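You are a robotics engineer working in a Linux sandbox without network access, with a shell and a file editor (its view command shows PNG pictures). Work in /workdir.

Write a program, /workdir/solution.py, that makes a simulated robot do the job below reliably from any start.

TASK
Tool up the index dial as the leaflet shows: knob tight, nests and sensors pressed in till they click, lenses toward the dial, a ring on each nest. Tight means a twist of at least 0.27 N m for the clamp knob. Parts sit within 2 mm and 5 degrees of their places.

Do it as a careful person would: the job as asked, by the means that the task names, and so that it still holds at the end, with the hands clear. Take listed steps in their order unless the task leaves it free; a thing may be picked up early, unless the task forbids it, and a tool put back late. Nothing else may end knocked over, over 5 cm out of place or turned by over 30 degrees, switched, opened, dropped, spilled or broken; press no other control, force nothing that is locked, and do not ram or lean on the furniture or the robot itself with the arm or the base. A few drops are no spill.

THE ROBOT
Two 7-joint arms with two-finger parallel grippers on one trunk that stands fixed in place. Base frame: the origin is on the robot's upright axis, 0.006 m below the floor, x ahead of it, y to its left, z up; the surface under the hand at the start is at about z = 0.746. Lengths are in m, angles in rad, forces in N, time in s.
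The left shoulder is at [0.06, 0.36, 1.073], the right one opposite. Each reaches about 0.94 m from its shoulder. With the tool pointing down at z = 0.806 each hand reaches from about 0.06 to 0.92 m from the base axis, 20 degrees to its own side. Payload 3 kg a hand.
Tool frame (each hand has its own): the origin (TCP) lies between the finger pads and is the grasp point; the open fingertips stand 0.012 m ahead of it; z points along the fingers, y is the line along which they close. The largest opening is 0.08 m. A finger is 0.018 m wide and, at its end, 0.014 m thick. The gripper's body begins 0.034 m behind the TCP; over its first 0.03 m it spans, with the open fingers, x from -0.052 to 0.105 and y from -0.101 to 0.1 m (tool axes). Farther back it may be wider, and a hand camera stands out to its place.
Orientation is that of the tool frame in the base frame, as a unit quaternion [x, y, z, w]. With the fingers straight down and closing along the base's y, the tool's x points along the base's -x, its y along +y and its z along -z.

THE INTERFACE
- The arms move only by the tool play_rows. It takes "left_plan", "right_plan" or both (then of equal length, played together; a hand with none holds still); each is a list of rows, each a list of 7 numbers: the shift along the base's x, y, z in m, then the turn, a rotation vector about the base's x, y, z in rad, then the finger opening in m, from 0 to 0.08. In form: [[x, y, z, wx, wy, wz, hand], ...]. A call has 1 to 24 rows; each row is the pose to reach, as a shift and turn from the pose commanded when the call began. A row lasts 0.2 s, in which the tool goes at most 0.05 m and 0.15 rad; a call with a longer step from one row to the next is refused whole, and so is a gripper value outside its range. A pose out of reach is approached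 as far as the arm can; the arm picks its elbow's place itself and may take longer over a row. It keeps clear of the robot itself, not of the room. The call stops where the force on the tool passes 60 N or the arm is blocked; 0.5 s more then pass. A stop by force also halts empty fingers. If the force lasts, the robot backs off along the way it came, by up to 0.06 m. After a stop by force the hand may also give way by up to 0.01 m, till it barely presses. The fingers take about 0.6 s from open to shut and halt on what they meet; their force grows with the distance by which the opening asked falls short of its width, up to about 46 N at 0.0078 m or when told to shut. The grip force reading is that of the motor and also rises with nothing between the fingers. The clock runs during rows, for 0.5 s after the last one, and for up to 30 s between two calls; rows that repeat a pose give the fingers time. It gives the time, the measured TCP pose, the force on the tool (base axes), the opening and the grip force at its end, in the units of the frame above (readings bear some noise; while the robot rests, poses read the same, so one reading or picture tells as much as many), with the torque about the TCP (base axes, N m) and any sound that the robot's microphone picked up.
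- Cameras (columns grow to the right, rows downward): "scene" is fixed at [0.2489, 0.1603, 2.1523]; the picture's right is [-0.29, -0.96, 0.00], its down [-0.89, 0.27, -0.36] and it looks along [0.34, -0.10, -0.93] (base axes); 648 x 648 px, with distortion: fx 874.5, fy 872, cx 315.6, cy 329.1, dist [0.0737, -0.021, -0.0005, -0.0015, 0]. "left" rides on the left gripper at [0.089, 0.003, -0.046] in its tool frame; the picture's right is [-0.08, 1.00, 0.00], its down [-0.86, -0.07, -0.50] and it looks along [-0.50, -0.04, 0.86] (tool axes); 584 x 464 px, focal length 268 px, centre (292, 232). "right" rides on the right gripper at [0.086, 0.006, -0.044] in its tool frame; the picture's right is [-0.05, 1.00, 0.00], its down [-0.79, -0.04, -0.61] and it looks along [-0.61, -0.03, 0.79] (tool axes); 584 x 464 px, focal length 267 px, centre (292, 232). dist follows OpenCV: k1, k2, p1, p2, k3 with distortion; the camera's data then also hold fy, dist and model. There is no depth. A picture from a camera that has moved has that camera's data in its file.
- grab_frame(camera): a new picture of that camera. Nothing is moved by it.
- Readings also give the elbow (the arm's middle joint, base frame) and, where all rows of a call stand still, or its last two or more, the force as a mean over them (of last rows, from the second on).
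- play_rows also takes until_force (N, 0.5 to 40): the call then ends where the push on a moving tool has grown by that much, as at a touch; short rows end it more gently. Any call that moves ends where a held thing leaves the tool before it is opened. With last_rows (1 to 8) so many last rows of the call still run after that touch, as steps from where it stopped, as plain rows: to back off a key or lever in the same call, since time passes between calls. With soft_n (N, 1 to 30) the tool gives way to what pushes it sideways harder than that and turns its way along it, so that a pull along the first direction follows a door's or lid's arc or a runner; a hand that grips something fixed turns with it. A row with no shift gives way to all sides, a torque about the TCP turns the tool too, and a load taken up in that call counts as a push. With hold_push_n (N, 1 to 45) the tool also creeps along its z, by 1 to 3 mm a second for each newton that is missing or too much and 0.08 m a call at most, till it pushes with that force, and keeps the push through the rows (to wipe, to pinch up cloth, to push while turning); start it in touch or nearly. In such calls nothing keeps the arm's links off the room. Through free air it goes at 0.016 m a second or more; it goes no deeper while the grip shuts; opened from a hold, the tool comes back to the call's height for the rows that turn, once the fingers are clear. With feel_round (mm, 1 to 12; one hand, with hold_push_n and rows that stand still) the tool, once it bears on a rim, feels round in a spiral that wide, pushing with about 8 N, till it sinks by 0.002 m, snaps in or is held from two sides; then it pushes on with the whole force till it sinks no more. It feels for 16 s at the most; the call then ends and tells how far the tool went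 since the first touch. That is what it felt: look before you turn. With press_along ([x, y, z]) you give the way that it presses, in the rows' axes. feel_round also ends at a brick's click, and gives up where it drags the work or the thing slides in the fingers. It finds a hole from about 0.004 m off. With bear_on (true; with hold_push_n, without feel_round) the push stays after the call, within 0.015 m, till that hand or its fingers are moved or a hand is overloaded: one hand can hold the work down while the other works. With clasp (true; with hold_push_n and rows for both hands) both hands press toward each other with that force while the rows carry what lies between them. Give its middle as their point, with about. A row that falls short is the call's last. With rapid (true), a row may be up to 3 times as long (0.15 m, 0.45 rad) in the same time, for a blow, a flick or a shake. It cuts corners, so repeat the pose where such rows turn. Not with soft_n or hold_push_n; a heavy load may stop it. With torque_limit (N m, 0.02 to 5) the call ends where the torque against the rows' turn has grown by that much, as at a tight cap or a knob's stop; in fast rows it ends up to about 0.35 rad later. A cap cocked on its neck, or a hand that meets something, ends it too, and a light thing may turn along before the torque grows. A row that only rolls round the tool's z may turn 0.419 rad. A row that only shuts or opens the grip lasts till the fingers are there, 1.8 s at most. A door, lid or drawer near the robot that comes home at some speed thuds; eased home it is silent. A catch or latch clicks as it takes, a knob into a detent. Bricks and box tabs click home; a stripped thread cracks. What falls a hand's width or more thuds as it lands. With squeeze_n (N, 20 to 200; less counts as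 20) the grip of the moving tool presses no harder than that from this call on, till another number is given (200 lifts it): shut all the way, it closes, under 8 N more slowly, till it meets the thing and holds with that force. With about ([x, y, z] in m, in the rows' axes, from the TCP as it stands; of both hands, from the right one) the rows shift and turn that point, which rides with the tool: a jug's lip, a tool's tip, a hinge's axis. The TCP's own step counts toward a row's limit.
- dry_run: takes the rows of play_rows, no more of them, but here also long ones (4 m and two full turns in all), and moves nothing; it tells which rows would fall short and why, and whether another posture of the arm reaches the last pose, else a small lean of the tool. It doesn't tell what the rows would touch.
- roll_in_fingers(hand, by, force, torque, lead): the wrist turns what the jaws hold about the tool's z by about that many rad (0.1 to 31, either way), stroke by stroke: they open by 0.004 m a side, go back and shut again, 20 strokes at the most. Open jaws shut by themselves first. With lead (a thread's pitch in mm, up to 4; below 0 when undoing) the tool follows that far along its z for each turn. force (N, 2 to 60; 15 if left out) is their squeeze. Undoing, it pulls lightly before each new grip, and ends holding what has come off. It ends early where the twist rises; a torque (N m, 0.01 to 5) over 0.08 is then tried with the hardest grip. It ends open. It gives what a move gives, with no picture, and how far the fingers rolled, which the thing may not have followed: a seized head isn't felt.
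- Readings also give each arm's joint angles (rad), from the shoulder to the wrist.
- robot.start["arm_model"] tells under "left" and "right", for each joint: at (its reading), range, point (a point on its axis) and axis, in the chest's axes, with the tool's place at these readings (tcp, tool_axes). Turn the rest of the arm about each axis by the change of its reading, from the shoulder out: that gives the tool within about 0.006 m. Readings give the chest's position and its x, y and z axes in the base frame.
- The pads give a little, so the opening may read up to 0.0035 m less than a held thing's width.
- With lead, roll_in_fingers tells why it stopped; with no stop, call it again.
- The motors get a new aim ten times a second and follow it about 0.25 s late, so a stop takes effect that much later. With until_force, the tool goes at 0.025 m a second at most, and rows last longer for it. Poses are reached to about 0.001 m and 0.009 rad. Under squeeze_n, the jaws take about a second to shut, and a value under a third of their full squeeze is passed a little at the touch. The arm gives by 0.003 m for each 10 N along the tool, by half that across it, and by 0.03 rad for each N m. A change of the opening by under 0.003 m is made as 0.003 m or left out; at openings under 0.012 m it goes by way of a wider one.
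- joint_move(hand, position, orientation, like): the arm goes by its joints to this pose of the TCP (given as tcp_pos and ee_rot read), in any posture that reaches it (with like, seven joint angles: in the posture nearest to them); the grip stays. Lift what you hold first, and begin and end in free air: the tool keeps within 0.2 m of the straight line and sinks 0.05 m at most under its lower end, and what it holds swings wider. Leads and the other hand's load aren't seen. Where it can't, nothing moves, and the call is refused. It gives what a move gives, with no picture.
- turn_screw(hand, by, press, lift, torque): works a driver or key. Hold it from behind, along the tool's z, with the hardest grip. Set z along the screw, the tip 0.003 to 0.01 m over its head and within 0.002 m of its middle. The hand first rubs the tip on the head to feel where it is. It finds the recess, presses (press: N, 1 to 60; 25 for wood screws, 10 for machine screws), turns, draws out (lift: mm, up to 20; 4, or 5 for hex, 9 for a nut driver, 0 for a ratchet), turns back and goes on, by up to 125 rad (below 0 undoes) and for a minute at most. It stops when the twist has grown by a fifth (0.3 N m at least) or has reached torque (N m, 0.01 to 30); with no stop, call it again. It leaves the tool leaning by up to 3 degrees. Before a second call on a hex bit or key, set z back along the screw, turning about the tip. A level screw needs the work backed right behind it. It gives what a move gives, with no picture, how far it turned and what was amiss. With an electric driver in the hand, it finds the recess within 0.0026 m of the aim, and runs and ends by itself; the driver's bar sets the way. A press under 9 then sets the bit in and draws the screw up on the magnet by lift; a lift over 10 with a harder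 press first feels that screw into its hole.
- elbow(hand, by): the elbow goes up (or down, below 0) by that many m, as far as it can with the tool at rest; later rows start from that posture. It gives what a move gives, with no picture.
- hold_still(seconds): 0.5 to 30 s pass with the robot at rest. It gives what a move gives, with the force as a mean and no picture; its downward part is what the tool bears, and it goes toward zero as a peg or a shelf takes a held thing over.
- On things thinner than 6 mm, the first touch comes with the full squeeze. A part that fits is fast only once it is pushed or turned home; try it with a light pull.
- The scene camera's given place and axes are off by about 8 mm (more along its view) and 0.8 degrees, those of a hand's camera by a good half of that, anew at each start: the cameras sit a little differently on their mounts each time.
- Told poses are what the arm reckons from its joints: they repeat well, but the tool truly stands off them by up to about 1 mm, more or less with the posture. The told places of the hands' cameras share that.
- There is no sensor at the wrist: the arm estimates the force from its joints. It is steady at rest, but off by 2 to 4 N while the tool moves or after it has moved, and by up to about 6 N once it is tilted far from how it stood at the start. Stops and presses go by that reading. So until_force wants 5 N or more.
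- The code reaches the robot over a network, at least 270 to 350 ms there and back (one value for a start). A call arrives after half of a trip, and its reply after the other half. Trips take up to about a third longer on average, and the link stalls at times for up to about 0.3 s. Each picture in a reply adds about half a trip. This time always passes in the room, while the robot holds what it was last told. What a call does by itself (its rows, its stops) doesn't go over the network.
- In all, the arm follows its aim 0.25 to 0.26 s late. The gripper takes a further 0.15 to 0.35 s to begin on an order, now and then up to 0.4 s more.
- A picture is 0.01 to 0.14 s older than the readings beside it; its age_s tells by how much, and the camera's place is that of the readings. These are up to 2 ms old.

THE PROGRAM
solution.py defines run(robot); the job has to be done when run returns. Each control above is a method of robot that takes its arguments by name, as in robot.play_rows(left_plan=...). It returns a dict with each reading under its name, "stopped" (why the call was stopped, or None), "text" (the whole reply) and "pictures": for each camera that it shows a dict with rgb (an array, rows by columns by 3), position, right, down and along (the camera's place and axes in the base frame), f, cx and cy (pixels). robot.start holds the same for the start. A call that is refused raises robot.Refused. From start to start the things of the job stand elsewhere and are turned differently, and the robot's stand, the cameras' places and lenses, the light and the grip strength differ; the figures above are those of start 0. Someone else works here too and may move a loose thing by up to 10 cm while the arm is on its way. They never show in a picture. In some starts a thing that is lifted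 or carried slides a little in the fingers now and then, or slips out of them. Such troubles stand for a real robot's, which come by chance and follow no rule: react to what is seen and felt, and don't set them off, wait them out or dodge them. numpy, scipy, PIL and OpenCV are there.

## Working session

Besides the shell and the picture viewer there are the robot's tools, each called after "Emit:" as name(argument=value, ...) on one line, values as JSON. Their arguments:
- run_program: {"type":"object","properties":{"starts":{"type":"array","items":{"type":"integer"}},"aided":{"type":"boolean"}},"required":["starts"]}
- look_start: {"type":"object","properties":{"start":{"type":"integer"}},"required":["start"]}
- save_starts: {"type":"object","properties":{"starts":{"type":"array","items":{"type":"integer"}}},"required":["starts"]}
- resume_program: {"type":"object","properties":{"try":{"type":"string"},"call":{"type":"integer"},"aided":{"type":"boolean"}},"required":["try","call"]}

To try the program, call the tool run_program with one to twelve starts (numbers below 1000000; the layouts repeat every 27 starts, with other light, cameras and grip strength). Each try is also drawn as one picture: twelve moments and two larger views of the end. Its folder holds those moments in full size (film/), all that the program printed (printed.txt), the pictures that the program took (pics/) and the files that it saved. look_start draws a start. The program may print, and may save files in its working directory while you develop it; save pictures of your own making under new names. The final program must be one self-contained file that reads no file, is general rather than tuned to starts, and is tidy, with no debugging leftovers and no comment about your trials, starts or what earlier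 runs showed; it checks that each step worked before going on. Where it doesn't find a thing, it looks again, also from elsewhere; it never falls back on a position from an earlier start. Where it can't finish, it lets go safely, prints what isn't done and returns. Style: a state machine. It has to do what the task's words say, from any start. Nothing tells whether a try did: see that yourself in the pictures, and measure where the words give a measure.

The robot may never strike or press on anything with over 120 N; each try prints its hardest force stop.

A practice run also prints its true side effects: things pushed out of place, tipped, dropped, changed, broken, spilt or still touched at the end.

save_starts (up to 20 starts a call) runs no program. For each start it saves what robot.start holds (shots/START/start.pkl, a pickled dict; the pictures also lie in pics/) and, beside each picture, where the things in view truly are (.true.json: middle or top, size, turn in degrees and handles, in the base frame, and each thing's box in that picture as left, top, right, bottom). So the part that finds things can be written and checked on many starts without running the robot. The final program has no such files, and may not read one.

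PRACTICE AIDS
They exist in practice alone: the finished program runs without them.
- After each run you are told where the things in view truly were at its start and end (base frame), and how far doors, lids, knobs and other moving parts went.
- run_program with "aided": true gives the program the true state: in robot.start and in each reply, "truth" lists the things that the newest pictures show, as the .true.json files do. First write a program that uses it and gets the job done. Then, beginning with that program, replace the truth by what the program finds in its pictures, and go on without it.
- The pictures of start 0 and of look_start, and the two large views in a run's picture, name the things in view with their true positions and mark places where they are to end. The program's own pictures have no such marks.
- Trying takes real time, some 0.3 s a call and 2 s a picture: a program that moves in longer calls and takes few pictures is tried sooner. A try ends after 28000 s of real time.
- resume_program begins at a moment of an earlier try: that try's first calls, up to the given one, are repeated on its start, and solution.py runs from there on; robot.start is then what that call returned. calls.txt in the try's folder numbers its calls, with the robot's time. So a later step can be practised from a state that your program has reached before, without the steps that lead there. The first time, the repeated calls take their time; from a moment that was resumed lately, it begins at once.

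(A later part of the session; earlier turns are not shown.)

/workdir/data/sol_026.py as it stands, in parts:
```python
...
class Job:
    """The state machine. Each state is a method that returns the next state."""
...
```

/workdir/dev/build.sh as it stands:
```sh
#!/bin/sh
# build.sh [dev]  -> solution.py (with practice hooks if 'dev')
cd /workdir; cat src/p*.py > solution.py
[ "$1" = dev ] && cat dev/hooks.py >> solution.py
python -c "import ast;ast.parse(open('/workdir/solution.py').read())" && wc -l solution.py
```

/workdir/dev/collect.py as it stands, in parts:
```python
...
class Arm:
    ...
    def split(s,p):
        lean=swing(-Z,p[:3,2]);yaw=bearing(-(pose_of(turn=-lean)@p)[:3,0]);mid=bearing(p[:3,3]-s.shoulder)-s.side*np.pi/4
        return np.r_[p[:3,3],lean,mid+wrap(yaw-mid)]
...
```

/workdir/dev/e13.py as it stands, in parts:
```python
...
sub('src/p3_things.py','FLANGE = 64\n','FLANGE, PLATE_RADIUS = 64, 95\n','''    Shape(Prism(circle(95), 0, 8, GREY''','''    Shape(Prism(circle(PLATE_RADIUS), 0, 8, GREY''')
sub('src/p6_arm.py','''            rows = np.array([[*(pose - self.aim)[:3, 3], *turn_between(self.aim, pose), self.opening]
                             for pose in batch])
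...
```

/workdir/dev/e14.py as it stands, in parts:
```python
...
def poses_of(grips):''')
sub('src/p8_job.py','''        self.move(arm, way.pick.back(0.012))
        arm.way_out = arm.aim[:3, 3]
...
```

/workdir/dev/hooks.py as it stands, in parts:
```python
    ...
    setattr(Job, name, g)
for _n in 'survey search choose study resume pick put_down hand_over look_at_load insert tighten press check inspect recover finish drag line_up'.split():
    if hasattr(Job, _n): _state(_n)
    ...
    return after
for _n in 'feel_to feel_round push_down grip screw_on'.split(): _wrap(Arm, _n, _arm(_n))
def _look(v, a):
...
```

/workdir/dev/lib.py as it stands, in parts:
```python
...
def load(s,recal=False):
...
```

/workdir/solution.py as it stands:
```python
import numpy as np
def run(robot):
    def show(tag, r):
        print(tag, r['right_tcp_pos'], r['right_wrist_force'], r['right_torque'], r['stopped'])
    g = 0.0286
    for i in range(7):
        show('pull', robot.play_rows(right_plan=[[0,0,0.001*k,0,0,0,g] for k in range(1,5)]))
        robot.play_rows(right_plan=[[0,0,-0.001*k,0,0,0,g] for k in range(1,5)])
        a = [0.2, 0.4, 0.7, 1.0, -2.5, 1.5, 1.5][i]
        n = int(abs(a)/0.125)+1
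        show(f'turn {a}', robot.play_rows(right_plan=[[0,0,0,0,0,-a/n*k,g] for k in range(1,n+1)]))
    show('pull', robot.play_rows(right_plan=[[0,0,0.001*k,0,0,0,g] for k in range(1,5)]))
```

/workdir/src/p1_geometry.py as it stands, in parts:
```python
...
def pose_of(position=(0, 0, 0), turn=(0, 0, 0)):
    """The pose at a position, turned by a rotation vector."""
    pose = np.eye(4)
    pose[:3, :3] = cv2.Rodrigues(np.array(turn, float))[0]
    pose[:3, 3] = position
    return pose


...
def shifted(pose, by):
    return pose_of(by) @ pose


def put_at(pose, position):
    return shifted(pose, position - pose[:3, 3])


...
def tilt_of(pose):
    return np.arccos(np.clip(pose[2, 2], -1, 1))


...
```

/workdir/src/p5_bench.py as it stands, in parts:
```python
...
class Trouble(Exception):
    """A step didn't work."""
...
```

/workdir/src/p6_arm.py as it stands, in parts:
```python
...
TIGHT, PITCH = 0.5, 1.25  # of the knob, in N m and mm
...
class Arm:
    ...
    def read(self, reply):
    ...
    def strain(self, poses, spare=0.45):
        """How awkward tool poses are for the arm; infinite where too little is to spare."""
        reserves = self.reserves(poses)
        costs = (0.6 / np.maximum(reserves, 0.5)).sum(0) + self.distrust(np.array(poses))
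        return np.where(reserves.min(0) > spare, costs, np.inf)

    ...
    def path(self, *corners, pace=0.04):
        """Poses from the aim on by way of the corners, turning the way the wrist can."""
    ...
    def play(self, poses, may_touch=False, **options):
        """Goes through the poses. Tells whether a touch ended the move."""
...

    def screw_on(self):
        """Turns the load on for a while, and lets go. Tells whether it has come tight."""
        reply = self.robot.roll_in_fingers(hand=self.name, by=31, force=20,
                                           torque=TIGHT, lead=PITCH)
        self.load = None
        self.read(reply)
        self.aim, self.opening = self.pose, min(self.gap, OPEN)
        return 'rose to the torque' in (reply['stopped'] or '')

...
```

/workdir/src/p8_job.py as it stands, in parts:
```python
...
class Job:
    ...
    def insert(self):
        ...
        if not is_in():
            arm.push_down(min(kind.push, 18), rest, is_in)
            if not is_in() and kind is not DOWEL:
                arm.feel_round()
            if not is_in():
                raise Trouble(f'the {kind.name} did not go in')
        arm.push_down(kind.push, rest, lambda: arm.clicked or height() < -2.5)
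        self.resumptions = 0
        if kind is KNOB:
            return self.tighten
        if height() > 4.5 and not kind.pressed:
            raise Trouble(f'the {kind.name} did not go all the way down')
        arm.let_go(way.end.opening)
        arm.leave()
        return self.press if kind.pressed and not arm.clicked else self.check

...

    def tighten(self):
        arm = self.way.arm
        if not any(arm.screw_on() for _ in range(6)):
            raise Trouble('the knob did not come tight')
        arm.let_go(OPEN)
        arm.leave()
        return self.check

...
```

```bash
cd /workdir; cat src/p1_geometry.py | sed -n 1,109p; grep -n -A52 "def carry_to" src/p7_planning.py; grep -n -A34 "def way_home" src/p7_planning.py
```

```text
"""Tools up the index dial in the leaflet's order: plate, dowels, washer, knob, sensors,
nests and rings.

The hand cameras survey the table, and models of the things are fitted to their pictures.
For each seat, a planner finds a grip and a clear way: straight to the seat, from hand to
hand, or by way of the table. The state machine (Job, at the end) carries that out by sight
and touch, and checks each part in its seat before it goes on to the next.
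"""
import collections
import contextlib
import copy
import functools
import itertools
import operator
from dataclasses import dataclass

import cv2
import numpy as np
from scipy.optimize import least_squares
from scipy.spatial.transform import Rotation

# ---------------------------------------------------------------------------
# Poses: 4 x 4 matrices, in metres
# ---------------------------------------------------------------------------

X, Y, Z = np.eye(3)
MM = 0.001
DEG = np.pi / 180
FINGERS_DOWN = np.diag([-1.0, 1.0, -1.0, 1.0])
norm = np.linalg.norm
inv = np.linalg.inv


def pose_of(position=(0, 0, 0), turn=(0, 0, 0)):
    """The pose at a position, turned by a rotation vector."""
    pose = np.eye(4)
    pose[:3, :3] = cv2.Rodrigues(np.array(turn, float))[0]
    pose[:3, 3] = position
    return pose


def frame_of(position, x_axis, y_axis):
    pose = pose_of(position)
    pose[:3, :3] = np.c_[x_axis, y_axis, np.cross(x_axis, y_axis)]
    return pose


def turn_by(axis, angle):
    return pose_of(turn=np.asarray(axis) * angle)


def shifted(pose, by):
    return pose_of(by) @ pose


def put_at(pose, position):
    return shifted(pose, position - pose[:3, 3])


def moved(pose, shift, turn):
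    """A pose that is shifted, and turned about its own origin."""
    return put_at(pose_of(turn=turn) @ pose, pose[:3, 3] + shift)


def turn_between(first, second):
    """The rotation vector that takes the first pose's axes to the second's."""
    return Rotation.from_matrix(second[:3, :3] @ first[:3, :3].T).as_rotvec()


def swing(first, second):
    """The shortest rotation vector that takes one unit vector to another."""
    axis = np.cross(first, second)
    angle = np.arctan2(norm(axis), first @ second)
    return unit(axis) * angle if norm(axis) > 1e-9 else X * angle


def carry(pose, points):
    return points @ pose[:3, :3].T + pose[:3, 3]


def unit(vectors):
    return vectors / (norm(vectors, axis=-1, keepdims=True) + 1e-12)


def dot(first, second):
    return (first * second).sum(-1)


def wrap(angle):
    return (angle + np.pi) % (2 * np.pi) - np.pi


def bearing(vector):
    return np.arctan2(vector[1], vector[0])


def heading(angle):
    return np.array([np.cos(angle), np.sin(angle), 0.0])


def tilt_of(pose):
    return np.arccos(np.clip(pose[2, 2], -1, 1))


def eye_pose(position, yaw, pitch):
    """A hand camera that faces along yaw, raised from straight down by pitch."""
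    along = heading(yaw) * np.sin(pitch) - Z * np.cos(pitch)
    right = heading(yaw + np.pi / 2)
    return frame_of(position, right, np.cross(along, right))
332:    def carry_to(self, arm, goals, most_lean, step, toll, best):
333-        """The cheaper of the best way so far and an arm's bringing the part to one of the goals."""
334-        def work_out(index):
335-            first, pick = self.pick(arm, grips[index])
336-            last, ending = end(index) if first < np.inf else NO_WAY
337-            return first + last, ending and Way(arm, grips[index], pick, step, *ending)
338-
339-        grips, costs = self.starts[arm]
340-        least, end = self.endings(arm, grips, goals, most_lean)
341-        return cheapest(costs + least + toll, work_out, best, None)
342-
343-    def hand_over(self, giver, taker, goals, most_lean, best):
344-        """The cheaper of the best way so far and passing the part to an arm that reaches a goal."""
345-        gives, give_costs = self.starts[giver]
346-        takes = grips_of(self.kind)
347-        least, end = self.endings(taker, takes, goals, most_lean)
348-        usable = np.flatnonzero(least < np.inf)
349-        first, second = poses_of(gives)[:, None], poses_of(takes)[usable]
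350-        angles = np.arccos(np.clip(dot(first[..., :3, 2], second[:, :3, 2]), -1, 1)) / DEG
351-        apart = norm((first @ [0, 0, 0.004, 1]) - (second @ [0, 0, 0.004, 1]), axis=-1)
352-        widths = np.maximum.outer([grip.width for grip in gives], [takes[i].width for i in usable])
353-        crossed = (abs(dot(first[..., :3, 1], second[:, :3, 1])) < 0.5) & (widths > FINGER_WIDTH)
354-        pairs = np.argwhere((angles > 100) & (angles < 155) & (crossed | (apart > FINGER_WIDTH)))
355-        take_costs = (least + [grip.cost for grip in takes])[usable]
356-        bounds = give_costs[pairs[:, 0]] + take_costs[pairs[:, 1]]
357-        pick_at = functools.lru_cache(None)(lambda index: self.pick(giver, gives[index]))
358-
359-        def work_out(index):
360-            give, take = gives[pairs[index, 0]], takes[usable[pairs[index, 1]]]
361-            steps = (lambda: NO_WAY if take.fouls else pick_at(pairs[index, 0]),
362-                     lambda: end(usable[pairs[index, 1]]),
363-                     lambda: self.hands_meet(give, take),
364-                     lambda: self.meeting_place(giver, give, taker, take))
365-            total, results = 0, []
366-            for step in steps:
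367-                cost, result = step()
368-                total, results = total + cost, results + [result]
369-                if np.isinf(total):
370-                    return NO_WAY
371-            pick, _, opening, goal = results
372-            leave, come = goal @ give.pose, goal @ take.pose
373-            return total, Way(giver, give, pick, 'hand_over', goal,
374-                              Access(leave, give.width + 11 * MM, -leave[:3, 2]),
375-                              take, Access(come, opening, -come[:3, 2]))
376-
377-        return cheapest(bounds + 2.5, work_out, best, 20000)
378-
379-    @staticmethod
380-    def hands_meet(give, take):
381-        """The cost of both hands' holding the part, and the opening with which the taker comes."""
382-        room, pose = hand_as_room(give.width), inv(give.pose) @ take.pose
383-        coming, access = room.access(pose, take.width, [-pose[:3, 2]], rooms=(16, 10))
384-        leaving, _ = room.access(pose, take.width, [Z], rooms=(0,)) if access else NO_WAY
503:    def way_home(self, ghosts, best=NO_WAY):
504-        """The best way to the seat, with its cost: straight, by the table or by both hands."""
505-        for arm in self.arms:
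506-            best = self.carry_to(arm, self.homes, self.kind.most_lean, 'insert', 0, best)
507-        best = self.way_aside(ghosts, 3.5 if self.kind.stands else 7, best)
508-        good_enough = 8 if self.kind.stands and tilt_of(self.part.pose) < 1 else 4
509-        for giver, taker in (self.arms, self.arms[::-1]):
510-            if best[0] > good_enough:
511-                best = self.hand_over(giver, taker, self.homes, self.kind.most_lean, best)
512-        return best
```

```bash
cd /workdir; cat dev/ed.py; python - <<'E'
import sys; sys.path.insert(0,'dev')
import re
p='src/p6_arm.py'; s=open(p).read()
s=s.replace('''    def screw_on(self):
''','''    def turn_load(self, angle):
        """Turns the load where it stands, bearing on it lightly, as far as the wrist goes."""
        spot = self.load.pose[:3, 3]
        hand = put_at(self.aim, self.pose[:3, 3] - spot - Z * 1.5 * MM)
        poses = [pose_of(spot, Z * turn) @ hand for turn in np.linspace(0, angle, 20)]
        in_reach = itertools.takewhile(lambda pose: self.strain(pose) < np.inf, poses[1:])
        self.play([poses[0], *in_reach], torque_limit=TIGHT)

    def load_lifts(self):
        """Whether the load follows a light pull."""
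        slack = put_at(self.aim, self.pose[:3, 3])
        self.play(self.path(shifted(slack, Z * 4 * MM), pace=MM))
        self.play([put_at(slack, self.pose[:3, 3])])
        return (self.pose - slack)[2, 3] > 1.5 * MM

    def screw_on(self):
''')
open(p,'w').write(s)
p='src/p8_job.py'; s=open(p).read()
s=s.replace('''        if kind is KNOB:
            return self.tighten
''','''        if kind is KNOB:
            return self.start_thread
''')
s=s.replace('''    def tighten(self):
''','''    def start_thread(self):
        """Turns the knob onto its stud without letting go, so that it can't topple off."""
        arm = self.way.arm
        with contextlib.suppress(Trouble):
            arm.turn_load(-2.7)
        if arm.load_lifts():
            raise Trouble('the thread of the knob did not catch')
        return self.tighten

    def tighten(self):
''')
open(p,'w').write(s)
p='dev/hooks.py'; s=open(p).read()
s=s.replace("drag line_up'","drag line_up start_thread'").replace("grip screw_on'","grip screw_on turn_load load_lifts'")
open(p,'w').write(s)
E
dev/build.sh; python - <<'E'
import sys,glob,pickle,numpy as np
sys.path.insert(0,'/workdir')
import solution as S
class R: pass
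for f in sorted(glob.glob('/workdir/runs/0[12][05-9]_*/dump.pkl')):
    try: d=pickle.load(open(f,'rb'))
    except Exception as e: continue
    r=R(); r.start=d['start']
    arms=[S.Arm(r,'left'),S.Arm(r,'right')]
    for sn in d['snaps']:
        if sn[1]=='tighten':
            for a,(pose,gap,lp) in zip(arms,sn[5]):
                if lp is not None:
                    spot=(pose@lp)[:3,3]
                    hand=S.shifted(pose,-spot)
                    ok=[bool(a.strain(S.pose_of(spot,S.Z*t)@hand)<np.inf) for t in np.linspace(0,-5.4,39)]+[False]
                    print(f.split('/')[-2],a.name,'range %.1f'%((ok.index(False)-1)*.142),'lean %.1f'%(180-S.tilt_of(pose)/S.DEG), 'off', np.round((pose[:2,3]-spot[:2])*1000,1), end=' | ')
    print()
E
```

```text
def sub(path, *pairs):
    s = open('/workdir/' + path).read()
    for a, b in zip(pairs[::2], pairs[1::2]):
        assert s.count(a) == 1, (path, s.count(a), a)
        s = s.replace(a, b)
    open('/workdir/' + path, 'w').write(s)
def between(path, a, b, new):
    s = open('/workdir/' + path).read()
    assert s.count(a) == 1, (path, s.count(a), a)
    i = s.index(a); j = s.index(b, i + 1)
    open('/workdir/' + path, 'w').write(s[:i] + new + s[j:])
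2398 solution.py
015_start54 left range 2.6 lean 0.3 off [-0.5  0.9] | 

015_start57 right range 2.6 lean 0.2 off [0.2 0.3] | 
015_start59 right range 2.6 lean 0.7 off [-0.3  0.3] | 
015_start74 left range 2.1 lean 4.8 off [0.9 0.4] | 
015_start80 left range 2.7 lean 0.4 off [0.2 0.3] | 
016_start55 left range 2.6 lean 0.2 off [-0.4  0.1] | 
016_start57 right range 2.6 lean 0.4 off [0.5 0.6] | 
016_start61 right range 2.7 lean 0.2 off [0.1 0.2] | 
016_start62 left range 2.4 lean 0.5 off [-0.5  0.8] | 
016_start63 right range 2.4 lean 2.7 off [0.6 0.2] | 
016_start65 left range 2.6 lean 0.1 off [-0.2 -0. ] | 
016_start75 left range 2.6 lean 0.5 off [ 0.4 -0.1] | 
016_start77 right range 2.6 lean 0.3 off [-0.1 -0.6] | 
016_start78 right range 2.4 lean 0.3 off [-0.2  0.2] | 
016_start79 left range 2.6 lean 0.2 off [-0.3 -0.3] | 
018_start105 right range 2.4 lean 0.2 off [ 0.1 -0.8] | 

018_start83 right range 2.6 lean 0.2 off [0.5 0.2] | 
018_start85 left range 2.6 lean 0.3 off [ 0.1 -0. ] | 
018_start87 left range 2.7 lean 0.1 off [0.3 0.2] | 

018_start94 left range 2.4 lean 0.3 off [-0.1  0.5] | 
018_start95 left range 2.6 lean 0.3 off [-0.1  0.3] | 
018_start96 left range 2.7 lean 0.2 off [-0.1  0.7] | 
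018_start97 left range 2.6 lean 0.3 off [0.2 0.6] | 

019_start103 left range 2.6 lean 0.1 off [-0.   0.9] | 
019_start81 left range 2.4 lean 0.2 off [-0.1  0.8] | 
019_start82 left range 2.6 lean 0.3 off [-0.  1.] | 
019_start91 right range 2.4 lean 0.1 off [-0.3 -0.2] | 
019_start93 left range 2.6 lean 0.3 off [0.1 0.3] | 
019_start97 left range 2.7 lean 0.1 off [-0.   0.7] | 
019_start98 left range 2.7 lean 0.3 off [0.2 0.2] | 
019_start99 left range 2.6 lean 0.3 off [-0.  -0.5] | 
020_start100 right range 2.6 lean 0.3 off [1.1 1.1] | 
020_start101 left range 2.6 lean 2.2 off [-1.2  2.9] | 
020_start104 right range 2.7 lean 0.4 off [-0.2 -0.5] | 
020_start107 left range 2.7 lean 0.3 off [-0.3  0.8] | 
020_start86 right range 2.7 lean 0.3 off [ 0.1 -0.5] | 
020_start88 right range 2.7 lean 0.2 off [ 0.6 -0.1] | 
020_start92 left range 2.6 lean 0.2 off [-0.2  0.4] | 
020_start93 left range 2.4 lean 0.1 off [-0.4  0.8] | 
025_start1089 right range 2.6 lean 0.3 off [-0.4 -0.5] | 
025_start1090 right range 2.4 lean 0.2 off [0.4 0.3] | 
025_start1091 left range 2.6 lean 0.3 off [ 0.5 -0.4] | 
025_start1092 left range 2.4 lean 0.0 off [-0.4  0.5] | 
025_start1093 left range 2.4 lean 0.3 off [ 0.1 -0. ] | 
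025_start1094 left range 2.6 lean 0.1 off [0. 0.] | 
025_start1095 left range 2.7 lean 0.1 off [0.1 0.7] | 
025_start1096 left range 2.6 lean 0.4 off [-0.3 -0.1] | 
025_start1097 left range 2.7 lean 0.2 off [0.2 0.5] | 
```

```bash
cd /workdir; dev/build.sh dev; cat >> solution.py <<'E'
_choose = Job.choose
def choose(s):
    return s.finish if s.seats[4].part else _choose(s)
Job.choose = choose
E
```

```text
2478 solution.py
```

Emit:
run_program(starts=[2706,1091,101,74,63,1097,1103,1087], aided=true)

```text
start 2706: the program ran to its end; ended at 722 s after 256 calls; force stops 0; side effects: none; picture: runs/033_start2706/film.png
truly, at the start (base frame, m): dial plate middle [0.724, 0.186, 0.743], turned -99.0 degrees; pull dowel middle [0.763, 0.297, 0.749], turned 18.0 degrees; pull dowel middle [0.653, 0.05, 0.749], turned 143.0 degrees; thick washer middle [0.584, 0.366, 0.735], turned 157.0 degrees; sample ring middle [0.706, -0.175, 0.75], turned -9.0 degrees; sample ring middle [0.76, -0.149, 0.75], turned -78.0 degrees; sample ring middle [0.73, -0.227, 0.75], turned 40.0 degrees; sample ring middle [0.785, -0.202, 0.75], turned 104.0 degrees; sample ring middle [0.755, -0.28, 0.75], turned -65.0 degrees; sample ring middle [0.809, -0.254, 0.75], turned -65.0 degrees; ring sensor middle [0.667, 0.367, 0.738], turned 116.0 degrees; ring sensor middle [0.47, 0.181, 0.738], turned 57.0 degrees; clamp knob middle [0.515, 0.422, 0.745], turned -42.0 degrees; ring nest middle [0.499, 0.023, 0.747], turned 175.0 degrees; ring nest middle [0.457, -0.271, 0.747], turned 91.0 degrees; ring nest middle [0.509, -0.138, 0.747], turned 83.0 degrees
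truly, at the end (base frame, m): dial plate middle [0.62, -0.034, 0.807], turned -93.0 degrees; pull dowel middle [0.66, -0.037, 0.803], turned 56.0 degrees; pull dowel middle [0.581, -0.032, 0.803], turned -126.0 degrees; thick washer middle [0.62, -0.034, 0.825], turned 148.0 degrees; sample ring middle [0.706, -0.175, 0.75], turned -9.0 degrees; sample ring middle [0.76, -0.149, 0.75], turned -78.0 degrees; sample ring middle [0.73, -0.227, 0.75], turned 40.0 degrees; sample ring middle [0.785, -0.202, 0.75], turned 104.0 degrees; sample ring middle [0.755, -0.28, 0.75], turned -65.0 degrees; sample ring middle [0.809, -0.254, 0.75], turned -65.0 degrees; ring sensor middle [0.667, 0.367, 0.738], turned 116.0 degrees; ring sensor middle [0.47, 0.181, 0.738], turned 57.0 degrees; clamp knob middle [0.62, -0.036, 0.844], turned -128.0 degrees; ring nest middle [0.499, 0.023, 0.747], turned 175.0 degrees; ring nest middle [0.457, -0.271, 0.747], turned 91.0 degrees; ring nest middle [0.509, -0.138, 0.747], turned 83.0 degrees
Not fitted: 2 x sensor, 6 x nest, 6 x ring

start 1091: the program ran to its end; ended at 845 s after 289 calls; force stops 0; side effects: none; picture: runs/033_start1091/film.png
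truly, at the start (base frame, m): dial plate middle [0.742, 0.143, 0.75], turned -2.0 degrees; pull dowel middle [0.53, 0.129, 0.756], turned -134.0 degrees; pull dowel middle [0.592, 0.008, 0.756], turned -124.0 degrees; thick washer middle [0.672, 0.366, 0.741], turned 14.0 degrees; sample ring middle [0.771, -0.218, 0.756], turned -82.0 degrees; sample ring middle [0.83, -0.21, 0.756], turned -82.0 degrees; sample ring middle [0.778, -0.275, 0.756], turned 69.0 degrees; sample ring middle [0.838, -0.268, 0.756], turned -82.0 degrees; sample ring middle [0.786, -0.333, 0.756], turned -150.0 degrees; sample ring middle [0.845, -0.325, 0.756], turned 88.0 degrees; ring sensor middle [0.572, 0.362, 0.745], turned -174.0 degrees; ring sensor middle [0.865, -0.015, 0.745], turned -24.0 degrees; clamp knob middle [0.777, 0.35, 0.751], turned -102.0 degrees; ring nest middle [0.581, -0.075, 0.754], turned -15.0 degrees; ring nest middle [0.592, -0.156, 0.754], turned 35.0 degrees; ring nest middle [0.852, -0.448, 0.754], turned 105.0 degrees
truly, at the end (base frame, m): dial plate middle [0.701, -0.062, 0.814], turned -86.0 degrees; pull dowel middle [0.662, -0.065, 0.81], turned 161.0 degrees; pull dowel middle [0.741, -0.059, 0.81], turned -67.0 degrees; thick washer middle [0.702, -0.062, 0.831], turned -10.0 degrees; sample ring middle [0.771, -0.218, 0.756], turned -82.0 degrees; sample ring middle [0.83, -0.21, 0.756], turned -82.0 degrees; sample ring middle [0.778, -0.275, 0.756], turned 69.0 degrees; sample ring middle [0.838, -0.268, 0.756], turned -82.0 degrees; sample ring middle [0.786, -0.333, 0.756], turned -150.0 degrees; sample ring middle [0.845, -0.325, 0.756], turned 88.0 degrees; ring sensor middle [0.572, 0.362, 0.745], turned -174.0 degrees; ring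 sensor middle [0.865, 0.144, 0.745], turned -24.0 degrees; clamp knob middle [0.7, -0.061, 0.85], turned 169.0 degrees; ring nest middle [0.581, -0.075, 0.754], turned -15.0 degrees; ring nest middle [0.592, -0.156, 0.754], turned 35.0 degrees; ring nest middle [0.852, -0.448, 0.754], turned 105.0 degrees
Trouble in "pick": the dial plate left the left hand
Not fitted: 2 x sensor, 6 x nest, 6 x ring

start 101: the program ran to its end; ended at 814 s after 294 calls; force stops 0; side effects: none; picture: runs/033_start101/film.png
truly, at the start (base frame, m): dial plate middle [0.535, 0.13, 0.753], turned -105.0 degrees; pull dowel middle [0.456, 0.27, 0.759], turned -168.0 degrees; pull dowel middle [0.375, 0.029, 0.759], turned 10.0 degrees; thick washer middle [0.324, -0.022, 0.744], turned 105.0 degrees; sample ring middle [0.555, -0.239, 0.759], turned -136.0 degrees; sample ring middle [0.615, -0.234, 0.759], turned -86.0 degrees; sample ring middle [0.56, -0.297, 0.759], turned -45.0 degrees; sample ring middle [0.62, -0.292, 0.759], turned 86.0 degrees; sample ring middle [0.564, -0.354, 0.759], turned -159.0 degrees; sample ring middle [0.624, -0.35, 0.759], turned 75.0 degrees; ring sensor middle [0.381, 0.346, 0.748], turned 71.0 degrees; ring sensor middle [0.38, 0.263, 0.748], turned 14.0 degrees; clamp knob middle [0.526, 0.372, 0.754], turned 74.0 degrees; ring nest middle [0.33, -0.074, 0.757], turned -1.0 degrees; ring nest middle [0.406, -0.454, 0.757], turned -99.0 degrees; ring nest middle [0.642, -0.474, 0.757], turned -110.0 degrees
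truly, at the end (base frame, m): dial plate middle [0.467, -0.08, 0.817], turned -85.0 degrees; pull dowel middle [0.507, -0.076, 0.813], turned 115.0 degrees; pull dowel middle [0.427, -0.083, 0.813], turned -70.0 degrees; thick washer middle [0.467, -0.08, 0.834], turned 79.0 degrees; sample ring middle [0.555, -0.239, 0.759], turned -136.0 degrees; sample ring middle [0.615, -0.234, 0.759], turned -86.0 degrees; sample ring middle [0.56, -0.297, 0.759], turned -45.0 degrees; sample ring middle [0.62, -0.292, 0.759], turned 86.0 degrees; sample ring middle [0.564, -0.354, 0.759], turned -159.0 degrees; sample ring middle [0.624, -0.35, 0.759], turned 75.0 degrees; ring sensor middle [0.381, 0.346, 0.748], turned 71.0 degrees; ring sensor middle [0.38, 0.263, 0.748], turned 14.0 degrees; clamp knob middle [0.468, -0.08, 0.853], turned -25.0 degrees; ring nest middle [0.33, -0.074, 0.757], turned -1.0 degrees; ring nest middle [0.406, -0.454, 0.757], turned -99.0 degrees; ring nest middle [0.642, -0.474, 0.757], turned -110.0 degrees
Trouble in "pick": the washer left the right hand
Trouble in "pick": the washer is not where it was
Not fitted: 2 x sensor, 6 x nest, 6 x ring

start 74: the program ran to its end; ended at 843 s after 311 calls; force stops 0; side effects: none; picture: runs/033_start74/film.png
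truly, at the start (base frame, m): dial plate middle [0.535, 0.13, 0.753], turned -105.0 degrees; pull dowel middle [0.456, 0.27, 0.759], turned -168.0 degrees; pull dowel middle [0.375, 0.028, 0.759], turned 10.0 degrees; thick washer middle [0.324, -0.022, 0.744], turned 105.0 degrees; sample ring middle [0.555, -0.239, 0.759], turned -136.0 degrees; sample ring middle [0.615, -0.234, 0.759], turned -86.0 degrees; sample ring middle [0.56, -0.297, 0.759], turned -45.0 degrees; sample ring middle [0.62, -0.292, 0.759], turned 86.0 degrees; sample ring middle [0.564, -0.355, 0.759], turned -159.0 degrees; sample ring middle [0.624, -0.35, 0.759], turned 75.0 degrees; ring sensor middle [0.381, 0.346, 0.748], turned 71.0 degrees; ring sensor middle [0.38, 0.262, 0.748], turned 14.0 degrees; clamp knob middle [0.526, 0.371, 0.754], turned 74.0 degrees; ring nest middle [0.33, -0.074, 0.757], turned -1.0 degrees; ring nest middle [0.406, -0.454, 0.757], turned -99.0 degrees; ring nest middle [0.642, -0.474, 0.757], turned -110.0 degrees
truly, at the end (base frame, m): dial plate middle [0.467, -0.08, 0.817], turned -85.0 degrees; pull dowel middle [0.507, -0.076, 0.813], turned -78.0 degrees; pull dowel middle [0.427, -0.083, 0.813], turned -71.0 degrees; thick washer middle [0.467, -0.079, 0.834], turned 39.0 degrees; sample ring middle [0.555, -0.239, 0.759], turned -136.0 degrees; sample ring middle [0.615, -0.234, 0.759], turned -86.0 degrees; sample ring middle [0.56, -0.297, 0.759], turned -45.0 degrees; sample ring middle [0.62, -0.292, 0.759], turned 86.0 degrees; sample ring middle [0.564, -0.355, 0.759], turned -159.0 degrees; sample ring middle [0.624, -0.35, 0.759], turned 75.0 degrees; ring sensor middle [0.381, 0.346, 0.748], turned 71.0 degrees; ring sensor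 middle [0.38, 0.262, 0.748], turned 14.0 degrees; clamp knob middle [0.468, -0.08, 0.853], turned -20.0 degrees; ring nest middle [0.33, -0.074, 0.757], turned -1.0 degrees; ring nest middle [0.406, -0.454, 0.757], turned -99.0 degrees; ring nest middle [0.642, -0.474, 0.757], turned -110.0 degrees
Trouble in "insert": the dowel did not go in
Trouble in "put_down": the dowel is not where it was
Not fitted: 2 x sensor, 6 x nest, 6 x ring

start 63: the program ran to its end; ended at 746 s after 257 calls; force stops 0; side effects: none; picture: runs/033_start63/film.png
truly, at the start (base frame, m): dial plate middle [0.564, 0.212, 0.756], turned 94.0 degrees; pull dowel middle [0.349, 0.324, 0.762], turned 6.0 degrees; pull dowel middle [0.441, -0.014, 0.762], turned -42.0 degrees; thick washer middle [0.444, 0.419, 0.747], turned -176.0 degrees; sample ring middle [0.575, -0.125, 0.762], turned -146.0 degrees; sample ring middle [0.635, -0.121, 0.762], turned -46.0 degrees; sample ring middle [0.579, -0.183, 0.762], turned 27.0 degrees; sample ring middle [0.638, -0.179, 0.762], turned 116.0 degrees; sample ring middle [0.582, -0.241, 0.762], turned -48.0 degrees; sample ring middle [0.642, -0.237, 0.762], turned -110.0 degrees; ring sensor middle [0.366, -0.142, 0.751], turned 50.0 degrees; ring sensor middle [0.617, -0.049, 0.761], turned 19.0 degrees; clamp knob middle [0.426, 0.35, 0.757], turned 100.0 degrees; ring nest middle [0.488, -0.136, 0.76], turned -8.0 degrees; ring nest middle [0.442, -0.363, 0.76], turned -114.0 degrees; ring nest middle [0.571, -0.374, 0.76], turned -14.0 degrees
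truly, at the end (base frame, m): dial plate middle [0.519, -0.011, 0.82], turned 96.0 degrees; pull dowel middle [0.479, -0.015, 0.816], turned 6.0 degrees; pull dowel middle [0.559, -0.006, 0.816], turned -35.0 degrees; thick washer middle [0.519, -0.011, 0.837], turned 70.0 degrees; sample ring middle [0.575, -0.125, 0.762], turned -146.0 degrees; sample ring middle [0.635, -0.121, 0.762], turned -46.0 degrees; sample ring middle [0.579, -0.183, 0.762], turned 27.0 degrees; sample ring middle [0.638, -0.179, 0.762], turned 116.0 degrees; sample ring middle [0.582, -0.241, 0.762], turned -48.0 degrees; sample ring middle [0.642, -0.237, 0.762], turned -110.0 degrees; ring sensor middle [0.366, -0.142, 0.751], turned 50.0 degrees; ring sensor middle [0.725, -0.344, 0.751], turned 31.0 degrees; clamp knob middle [0.52, -0.009, 0.856], turned 49.0 degrees; ring nest middle [0.488, -0.136, 0.76], turned -8.0 degrees; ring nest middle [0.442, -0.363, 0.76], turned -114.0 degrees; ring nest middle [0.571, -0.374, 0.76], turned -14.0 degrees
Not fitted: 2 x sensor, 6 x nest, 6 x ring

start 1097: the program ran to its end; ended at 952 s after 344 calls; force stops 0; side effects: none; picture: runs/033_start1097/film.png
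truly, at the start (base frame, m): dial plate middle [0.725, 0.025, 0.757], turned 148.0 degrees; pull dowel middle [0.497, -0.14, 0.763], turned -128.0 degrees; pull dowel middle [0.795, -0.188, 0.763], turned 64.0 degrees; thick washer middle [0.556, 0.204, 0.749], turned -43.0 degrees; sample ring middle [0.634, -0.341, 0.764], turned -30.0 degrees; sample ring middle [0.694, -0.351, 0.764], turned -99.0 degrees; sample ring middle [0.625, -0.399, 0.764], turned 24.0 degrees; sample ring middle [0.684, -0.408, 0.764], turned 120.0 degrees; sample ring middle [0.616, -0.456, 0.764], turned -159.0 degrees; sample ring middle [0.675, -0.466, 0.764], turned -25.0 degrees; ring sensor middle [0.685, 0.186, 0.752], turned -6.0 degrees; ring sensor middle [0.597, -0.285, 0.756], turned 98.0 degrees; clamp knob middle [0.717, 0.247, 0.759], turned 115.0 degrees; ring nest middle [0.443, -0.34, 0.762], turned 49.0 degrees; ring nest middle [0.791, -0.436, 0.762], turned 163.0 degrees; ring nest middle [0.512, -0.204, 0.762], turned 113.0 degrees
truly, at the end (base frame, m): dial plate middle [0.621, -0.175, 0.821], turned 83.0 degrees; pull dowel middle [0.66, -0.18, 0.817], turned -83.0 degrees; pull dowel middle [0.581, -0.17, 0.817], turned 80.0 degrees; thick washer middle [0.62, -0.175, 0.839], turned -84.0 degrees; sample ring middle [0.634, -0.341, 0.764], turned -30.0 degrees; sample ring middle [0.694, -0.351, 0.764], turned -99.0 degrees; sample ring middle [0.625, -0.399, 0.764], turned 24.0 degrees; sample ring middle [0.684, -0.408, 0.764], turned 120.0 degrees; sample ring middle [0.616, -0.456, 0.764], turned -159.0 degrees; sample ring middle [0.675, -0.466, 0.764], turned -25.0 degrees; ring sensor middle [0.685, 0.186, 0.752], turned -6.0 degrees; ring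 sensor middle [0.513, 0.1, 0.756], turned -105.0 degrees; clamp knob middle [0.621, -0.174, 0.858], turned 50.0 degrees; ring nest middle [0.443, -0.34, 0.762], turned 49.0 degrees; ring nest middle [0.791, -0.436, 0.762], turned 163.0 degrees; ring nest middle [0.5, 0.014, 0.762], turned -88.0 degrees
Trouble in "look_at_load": the left arm was stopped in row 1 (right hand): the held thing left the tool; the commanded pose is now the measured one
Trouble in "put_down": the nest left the left hand
Trouble in "pick": the dial plate is not where it was
Not fitted: 2 x sensor, 6 x nest, 6 x ring

start 1103: the program ran to its end; ended at 929 s after 358 calls; force stops 0; side effects: none; picture: runs/033_start1103/film.png
truly, at the start (base frame, m): dial plate middle [0.567, 0.219, 0.746], turned 14.0 degrees; pull dowel middle [0.466, 0.087, 0.752], turned -83.0 degrees; pull dowel middle [0.551, 0.371, 0.752], turned -74.0 degrees; thick washer middle [0.452, 0.291, 0.738], turned -93.0 degrees; sample ring middle [0.463, -0.215, 0.753], turned -79.0 degrees; sample ring middle [0.522, -0.204, 0.753], turned 39.0 degrees; sample ring middle [0.474, -0.272, 0.753], turned -56.0 degrees; sample ring middle [0.533, -0.261, 0.753], turned 103.0 degrees; sample ring middle [0.485, -0.329, 0.753], turned -69.0 degrees; sample ring middle [0.544, -0.318, 0.753], turned 162.0 degrees; ring sensor middle [0.584, 0.055, 0.741], turned 46.0 degrees; ring sensor middle [0.458, 0.057, 0.745], turned -180.0 degrees; clamp knob middle [0.463, 0.415, 0.748], turned 88.0 degrees; ring nest middle [0.424, -0.135, 0.751], turned -147.0 degrees; ring nest middle [0.611, -0.234, 0.751], turned 165.0 degrees; ring nest middle [0.605, -0.349, 0.751], turned -138.0 degrees
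truly, at the end (base frame, m): dial plate middle [0.45, -0.044, 0.81], turned -96.0 degrees; pull dowel middle [0.49, -0.048, 0.806], turned -134.0 degrees; pull dowel middle [0.411, -0.039, 0.806], turned -51.0 degrees; thick washer middle [0.45, -0.044, 0.828], turned -80.0 degrees; sample ring middle [0.463, -0.215, 0.753], turned -79.0 degrees; sample ring middle [0.522, -0.204, 0.753], turned 39.0 degrees; sample ring middle [0.474, -0.272, 0.753], turned -56.0 degrees; sample ring middle [0.533, -0.261, 0.753], turned 103.0 degrees; sample ring middle [0.485, -0.329, 0.753], turned -69.0 degrees; sample ring middle [0.544, -0.318, 0.753], turned 162.0 degrees; ring sensor middle [0.425, 0.165, 0.741], turned 0.0 degrees; ring sensor middle [0.41, 0.24, 0.745], turned -29.0 degrees; clamp knob middle [0.452, -0.043, 0.847], turned 26.0 degrees; ring nest middle [0.62, 0.075, 0.751], turned -135.0 degrees; ring nest middle [0.611, -0.234, 0.751], turned 165.0 degrees; ring nest middle [0.605, -0.349, 0.751], turned -138.0 degrees
Trouble in "start_thread": the thread of the knob did not catch
Not fitted: 2 x sensor, 6 x nest, 6 x ring

start 1087: the program ran to its end; ended at 943 s after 343 calls; force stops 0; side effects: none; picture: runs/033_start1087/film.png
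truly, at the start (base frame, m): dial plate middle [0.541, 0.146, 0.75], turned -103.0 degrees; pull dowel middle [0.281, 0.288, 0.756], turned -67.0 degrees; pull dowel middle [0.306, -0.055, 0.756], turned 175.0 degrees; thick washer middle [0.397, 0.331, 0.741], turned -45.0 degrees; sample ring middle [0.534, -0.23, 0.756], turned -53.0 degrees; sample ring middle [0.594, -0.226, 0.756], turned 74.0 degrees; sample ring middle [0.538, -0.288, 0.756], turned 89.0 degrees; sample ring middle [0.598, -0.284, 0.756], turned -87.0 degrees; sample ring middle [0.541, -0.345, 0.756], turned -87.0 degrees; sample ring middle [0.601, -0.342, 0.756], turned -42.0 degrees; ring sensor middle [0.561, -0.152, 0.755], turned -92.0 degrees; ring sensor middle [0.388, 0.017, 0.745], turned 30.0 degrees; clamp knob middle [0.505, 0.304, 0.751], turned 56.0 degrees; ring nest middle [0.479, -0.488, 0.754], turned -57.0 degrees; ring nest middle [0.392, -0.264, 0.761], turned -13.0 degrees; ring nest middle [0.34, -0.196, 0.754], turned 139.0 degrees
truly, at the end (base frame, m): dial plate middle [0.463, -0.079, 0.814], turned -86.0 degrees; pull dowel middle [0.503, -0.077, 0.81], turned -41.0 degrees; pull dowel middle [0.423, -0.082, 0.81], turned 60.0 degrees; thick washer middle [0.463, -0.079, 0.831], turned -95.0 degrees; sample ring middle [0.534, -0.23, 0.756], turned -53.0 degrees; sample ring middle [0.594, -0.226, 0.756], turned 74.0 degrees; sample ring middle [0.538, -0.288, 0.756], turned 89.0 degrees; sample ring middle [0.598, -0.284, 0.756], turned -87.0 degrees; sample ring middle [0.541, -0.345, 0.756], turned -87.0 degrees; sample ring middle [0.601, -0.342, 0.756], turned -42.0 degrees; ring sensor middle [0.695, 0.314, 0.745], turned -150.0 degrees; ring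 sensor middle [0.678, 0.225, 0.745], turned 2.0 degrees; clamp knob middle [0.464, -0.08, 0.85], turned -33.0 degrees; ring nest middle [0.479, -0.488, 0.754], turned -57.0 degrees; ring nest middle [0.392, -0.264, 0.761], turned -13.0 degrees; ring nest middle [0.34, -0.196, 0.754], turned 139.0 degrees
Trouble in "pick": the knob is not where it was
Not fitted: 2 x sensor, 6 x nest, 6 x ring
```

```bash
cd /workdir; for d in runs/033_*; do echo $d; awk '/== insert knob/{p=1} /== check knob/{p=0} p' $d/log.txt | grep -E "feel_to|push_down|feel_round|turn_load|load_lifts|>>|TROUBLE" | sed -E 's/ \| stops so far.*//; s/^\[([0-9]+) [0-9]+s\] */\1 /; s/ +/ /g; s/\[ /[/g; s/ \]/]/g' | cut -c1-190; done; echo; grep -B8 -A22 "did not go in" runs/033_start74/log.txt | sed -E 's/ +/ /g' | cut -c1-240
```

```text
runs/033_start101
281 feel_to True rel [-0.4 -0.1 7.5] lag [0.2 0.3 -0.] F [1.1 1.8 -0.4] gap 37.1
283 push_down rel [-0.3 -0.1 7.5] lag [0.2 -0.2 0.] F [0.9 1.8 0.2] gap 37.1 75.2(1,3,8) 75.2(1,2,0)
284 turn_load rel [-0.1 -0.4 7.2] lag [0.3 -0.2 1.2] F [0.7 2.1 2.9] gap 37.1
286 load_lifts False rel [-0. -0.3 7.2] lag [0. 0. 0.] F [0. 2.5 -0.8] gap 36.7
287 >> roll_in_fingers fingers rolled: 16.232 | strokes: 6
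288 >> roll_in_fingers fingers rolled: 15.708 | strokes: 6
289 >> roll_in_fingers fingers rolled: 3.63 | strokes: 4 | stopped: the twist at the wrist rose to the torque asked for
runs/033_start1087
330 feel_to True rel [0.3 0.2 7.3] lag [0.3 0. 0.] F [-1.2 -0.2 1.2] gap 37.0
332 push_down rel [0.3 0.1 7.3] lag [0.3 0. 0.] F [-1.6 -0.8 1.6] gap 37.0 68.7(-2,-1,9) 68.7(-2,-1,2)
333 turn_load rel [0.5 -0.5 6.8] lag [0.3 -0.7 1.] F [0.6 -2.7 3.6] gap 37.0
335 load_lifts False rel [0.5 -0.5 6.8] lag [0. 0. 0.] F [0.1 -0.3 0.3] gap 37.0
336 >> roll_in_fingers fingers rolled: 15.708 | strokes: 6
337 >> roll_in_fingers fingers rolled: 15.533 | strokes: 6
338 >> roll_in_fingers fingers rolled: 4.102 | strokes: 4 | stopped: the twist at the wrist rose to the torque asked for
runs/033_start1091
276 feel_to True rel [0.4 -1.6 7.1] lag [0.1 -1.1 -0.] F [1. -0.5 0.7] gap 37.4
278 push_down rel [0.4 -1.6 7.1] lag [-0.2 0.1 0.] F [-2.1 -0.1 1.9] gap 37.4 68.2(4,-4,8) 68.2(-2,-0,2)
279 turn_load rel [0.1 1.3 6.5] lag [-0.2 2.6 1.] F [-3.5 2.8 1.5] gap 37.4
281 load_lifts False rel [0.1 1.3 6.5] lag [0. 0. 0.] F [0.5 -0.4 -3.7] gap 37.4
282 >> roll_in_fingers fingers rolled: 15.882 | strokes: 6
283 >> roll_in_fingers fingers rolled: 15.708 | strokes: 6
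284 >> roll_in_fingers fingers rolled: 4.084 | strokes: 4 | stopped: the twist at the wrist rose to the torque asked for
runs/033_start1097
331 feel_to True rel [-0.2 -1. 6.8] lag [-0.4 -1. 0.] F [-0.6 3. 0.4] gap 37.2
333 push_down rel [-0.3 -1.1 6.8] lag [-0.4 -1.1 0.] F [1.6 -3. -1.4] gap 37.3 74.9(1,-2,8) 74.9(2,-3,-1)
334 turn_load rel [-1.4 0.3 6.] lag [-1.1 1.3 0.7] F [-4.6 6.3 4.5] gap 37.3
336 load_lifts False rel [-1.4 0.3 6.] lag [0. 0. 0.] F [-1.4 0.9 -3.3] gap 37.3
337 >> roll_in_fingers fingers rolled: 15.882 | strokes: 6
338 >> roll_in_fingers fingers rolled: 12.566 | strokes: 5
339 >> roll_in_fingers fingers rolled: 6.772 | strokes: 5 | stopped: the twist at the wrist rose to the torque asked for
runs/033_start1103
320 feel_to True rel [-0.1 0.7 8.1] lag [-0. 0.8 0.] F [-0.9 2.4 -3.7] gap 37.1
329 push_down rel [0.5 0.7 9.8] lag [-0.2 -0.1 1.7] F [-4. 1.3 -2.4] gap 37.1 65.4(0,5,3) 65.4(-0,4,5) 65.4(-0,4,5) 65.4(-0,4,5) 65.4(-0,2,5) 65.4(-3,2,7) 65.4(-2,2,6) 65.4(-2,2,6) 67.1(-4,1
330 turn_load rel [0.2 0.3 10.1] lag [-0.3 -0.4 1.8] F [-1.7 -0.5 -0.9] gap 37.4
332 load_lifts True rel [0.5 0.3 17.7] lag [0.1 0.1 2.] F [-1.2 0.7 -1.6] gap 37.4
332 !! TROUBLE Trouble('the thread of the knob did not catch')
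345 feel_to True rel [-0. 0.4 7.7] lag [0.1 0.6 0.] F [-2.3 1.1 1.1] gap 37.4
347 push_down rel [-0. 0.4 7.7] lag [0.1 0.6 0.] F [-2. 1.3 1.4] gap 37.4 65.7(-2,2,9) 65.7(-2,1,1)
348 turn_load rel [0.4 0.6 7.2] lag [0.4 0.2 1.] F [-3.7 0.2 3.7] gap 37.4
350 load_lifts False rel [0.4 0.6 7.3] lag [0. 0. 0.] F [-3.8 -0.2 -0.5] gap 37.4
351 >> roll_in_fingers fingers rolled: 15.708 | strokes: 6
352 >> roll_in_fingers fingers rolled: 15.708 | strokes: 6
353 >> roll_in_fingers fingers rolled: 3.927 | strokes: 5 | stopped: the twist at the wrist rose to the torque asked for
runs/033_start2706
244 feel_to True rel [-1. 0.6 7.2] lag [-0.2 0.2 0.] F [-0.4 1.1 -0.5] gap 37.1
246 push_down rel [-1. 0.8 7.2] lag [0.2 -0.1 0.] F [-0.8 0.6 0.4] gap 37.1 61.4(-3,1,9) 61.4(-1,1,0)
247 turn_load rel [0.3 0.4 6.6] lag [1.3 -0.4 0.9] F [2.7 -0.1 3.9] gap 37.1
249 load_lifts False rel [0.4 0.4 6.6] lag [0. 0. 0.] F [0.1 0. 1.3] gap 37.1
250 >> roll_in_fingers fingers rolled: 16.232 | strokes: 6
251 >> roll_in_fingers fingers rolled: 15.708 | strokes: 6
252 >> roll_in_fingers fingers rolled: 3.63 | strokes: 4 | stopped: the twist at the wrist rose to the torque asked for
runs/033_start63
243 feel_to True rel [0.1 0.1 10.] lag [-0.4 -0.2 -0.] F [0.1 -0.3 -0.1] gap 36.8
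245 push_down rel [0.4 -0.3 8.1] lag [-0.5 -0.6 0.] F [-0.3 -2.4 -1.3] gap 36.8 82.3(4,1,3) 82.3(-0,-2,-1)
247 push_down rel [0.4 -0.4 8.1] lag [-0.5 -0.4 0.] F [0.6 -0.2 -1.1] gap 36.8 82.3(-1,-1,9) 82.3(1,-0,-1)
248 turn_load rel [0.2 0.2 7.4] lag [-0.2 0.6 0.8] F [1.9 2.3 0.] gap 36.8
250 load_lifts False rel [0.2 0.1 7.4] lag [0. 0. 0.] F [0. 0.6 -3.] gap 36.8
251 >> roll_in_fingers fingers rolled: 16.232 | strokes: 6
252 >> roll_in_fingers fingers rolled: 15.708 | strokes: 6
253 >> roll_in_fingers fingers rolled: 3.63 | strokes: 4 | stopped: the twist at the wrist rose to the torque asked for
runs/033_start74
298 feel_to True rel [0.3 -1.1 7.] lag [-0.1 -1. -0.] F [-0.9 2.4 1.9] gap 37.4
300 push_down rel [0.3 -1. 7.] lag [-0.1 -0.8 0.] F [-1.1 -1.1 1.9] gap 37.4 74.2(-0,-2,10) 74.2(-1,-1,2)
301 turn_load rel [0.1 -0.5 6.2] lag [-0.2 0.5 0.7] F [-2.2 1. 3.2] gap 37.4
303 load_lifts False rel [0.1 -0.5 6.2] lag [0. 0. 0.] F [-1.6 1.6 -0.2] gap 37.4
304 >> roll_in_fingers fingers rolled: 16.232 | strokes: 6
305 >> roll_in_fingers fingers rolled: 15.708 | strokes: 6
306 >> roll_in_fingers fingers rolled: 3.63 | strokes: 4 | stopped: the twist at the wrist rose to the torque asked for

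[150 352s] feel_to False lag [-0.3 0.2 -0.4] F [ 1.4 1.1 -2. ] gap 13.9
[151 354s] == insert dowel cpu 99
[152 355s] elbow right [-1.7 -1.1 2.4 1.2 0.7 1.1 -1.2] [-1.9 -0.9 2.8 1.3 0.3 1. -1. ]
[154 360s] refit_load dowel v[33] share 0.56 col 0.97 moved [ 0.4 -0.3 0.5] [-0.1 0.1 -0. ] est-true [2.5 2.8 0. ] tilt 0.3/0
[154 360s] load best off plan [1.8 0.3] est-true [2.5 2.8 0. ] tilt 0.3/0
[154 360s] base_shift dial plate v[33] share 0.52 col 0.91 moved [0.2 1.2 0.4] [ 0. -0. -0.1] est-true [0.2 2.3 0.7] tilt 0.0/0
[156 364s] feel_to True rel [ 0.4 1.3 17.7] lag [ 0.3 0.2 -0. ] F [1.2 0.1 0.1] gap 13.9
[159 368s] push_down rel [ 0.2 1.4 17.7] lag [0.1 0.3 0. ] F [1.3 0.4 0. ] gap 13.9 43.9(2,1,10) 43.9(2,0,19) 43.9(1,0,0)
[159 368s] !! TROUBLE Trouble('the dowel did not go in')
[159 368s] == recover dowel cpu 99
[162 373s] == look_at_load dowel cpu 99
[164 376s] elbow left [ 0.3 -1.4 -0.8 2.6 -0.9 1.8 -0.1] [-0.7 -0.8 -0.2 2.7 -0.2 1.3 -0.8]
[168 383s] refit_load dowel v[34, 35, 36] share 0.16 col 0.76 moved [-0.9 -0.2 0.5] [ 0.1 -0. -0. ] est-true [2.4 1.6 0.4] tilt 0.1/0
[168 383s] load best off plan [ 1.8 20.4] est-true [ 3.4 0.9 -1.2] tilt 20.3/0
[168 383s] == choose dowel cpu 100
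[168 383s] dowel at [507.4 -76.1 873.8] tilt 20: right put_down w15 c0.0 tcp [-3.8 -4.7 31.8] lean -,20 open 0 to [470. 150. 740.3]
[168 383s] == put_down dowel cpu 100
[170 390s] elbow right [-1.4 -0.6 2. 2.3 0.8 0.8 -0.3] [-2.1 -0.3 2.6 2.3 0.2 0.6 0.1]
[175 401s] feel_to True lag [-0.2 0.8 0. ] F [-1.1 0. 1.2] gap 13.9
[178 403s] confirm_part dowel v[38] share 0.05 col 0.00 moved [0.3 0.5 0. ] [ 0. -0. 0.] 
[178 403s] !! TROUBLE Trouble('the dowel is not where it was')
[178 403s] == recover dowel cpu 100
[180 408s] == search dowel cpu 100
[183 413s] elbow right [-1.7 -0.9 2.4 1.6 1. 1.2 -2.4] [-2.1 -0.7 2.8 1.7 0.6 1. -2.2]
[186 419s] elbow right [-1.4 -0.9 2.1 1.6 0.6 1.2 -0.6] [-1.8 -0.6 2.7 1.7 0.2 1.1 -0.3]
[189 426s] elbow right [-2. -1. 2.5 1.2 0.8 1.4 -2.8] [-2.1 -0.9 2.8 1.3 0.6 1.3 -2.7]
[195 442s] stock 24 z 0.7403
[195 442s] == choose cpu 107
[195 442s] dowel at [491.7 136. 747.8] tilt 90: right hand_over w14 c0.9 tcp [ 6. 0. 17.] lean 0,72 open 34 to [ 590. -245.7 822.2]
[195 442s] == pick dowel cpu 112
[198 461s] elbow right [-2.8 1.5 2.3 2.6 -0.9 1.8 -0.1] [-2.8 1.5 2.3 2.6 -0.9 1.8 -0.1]
```

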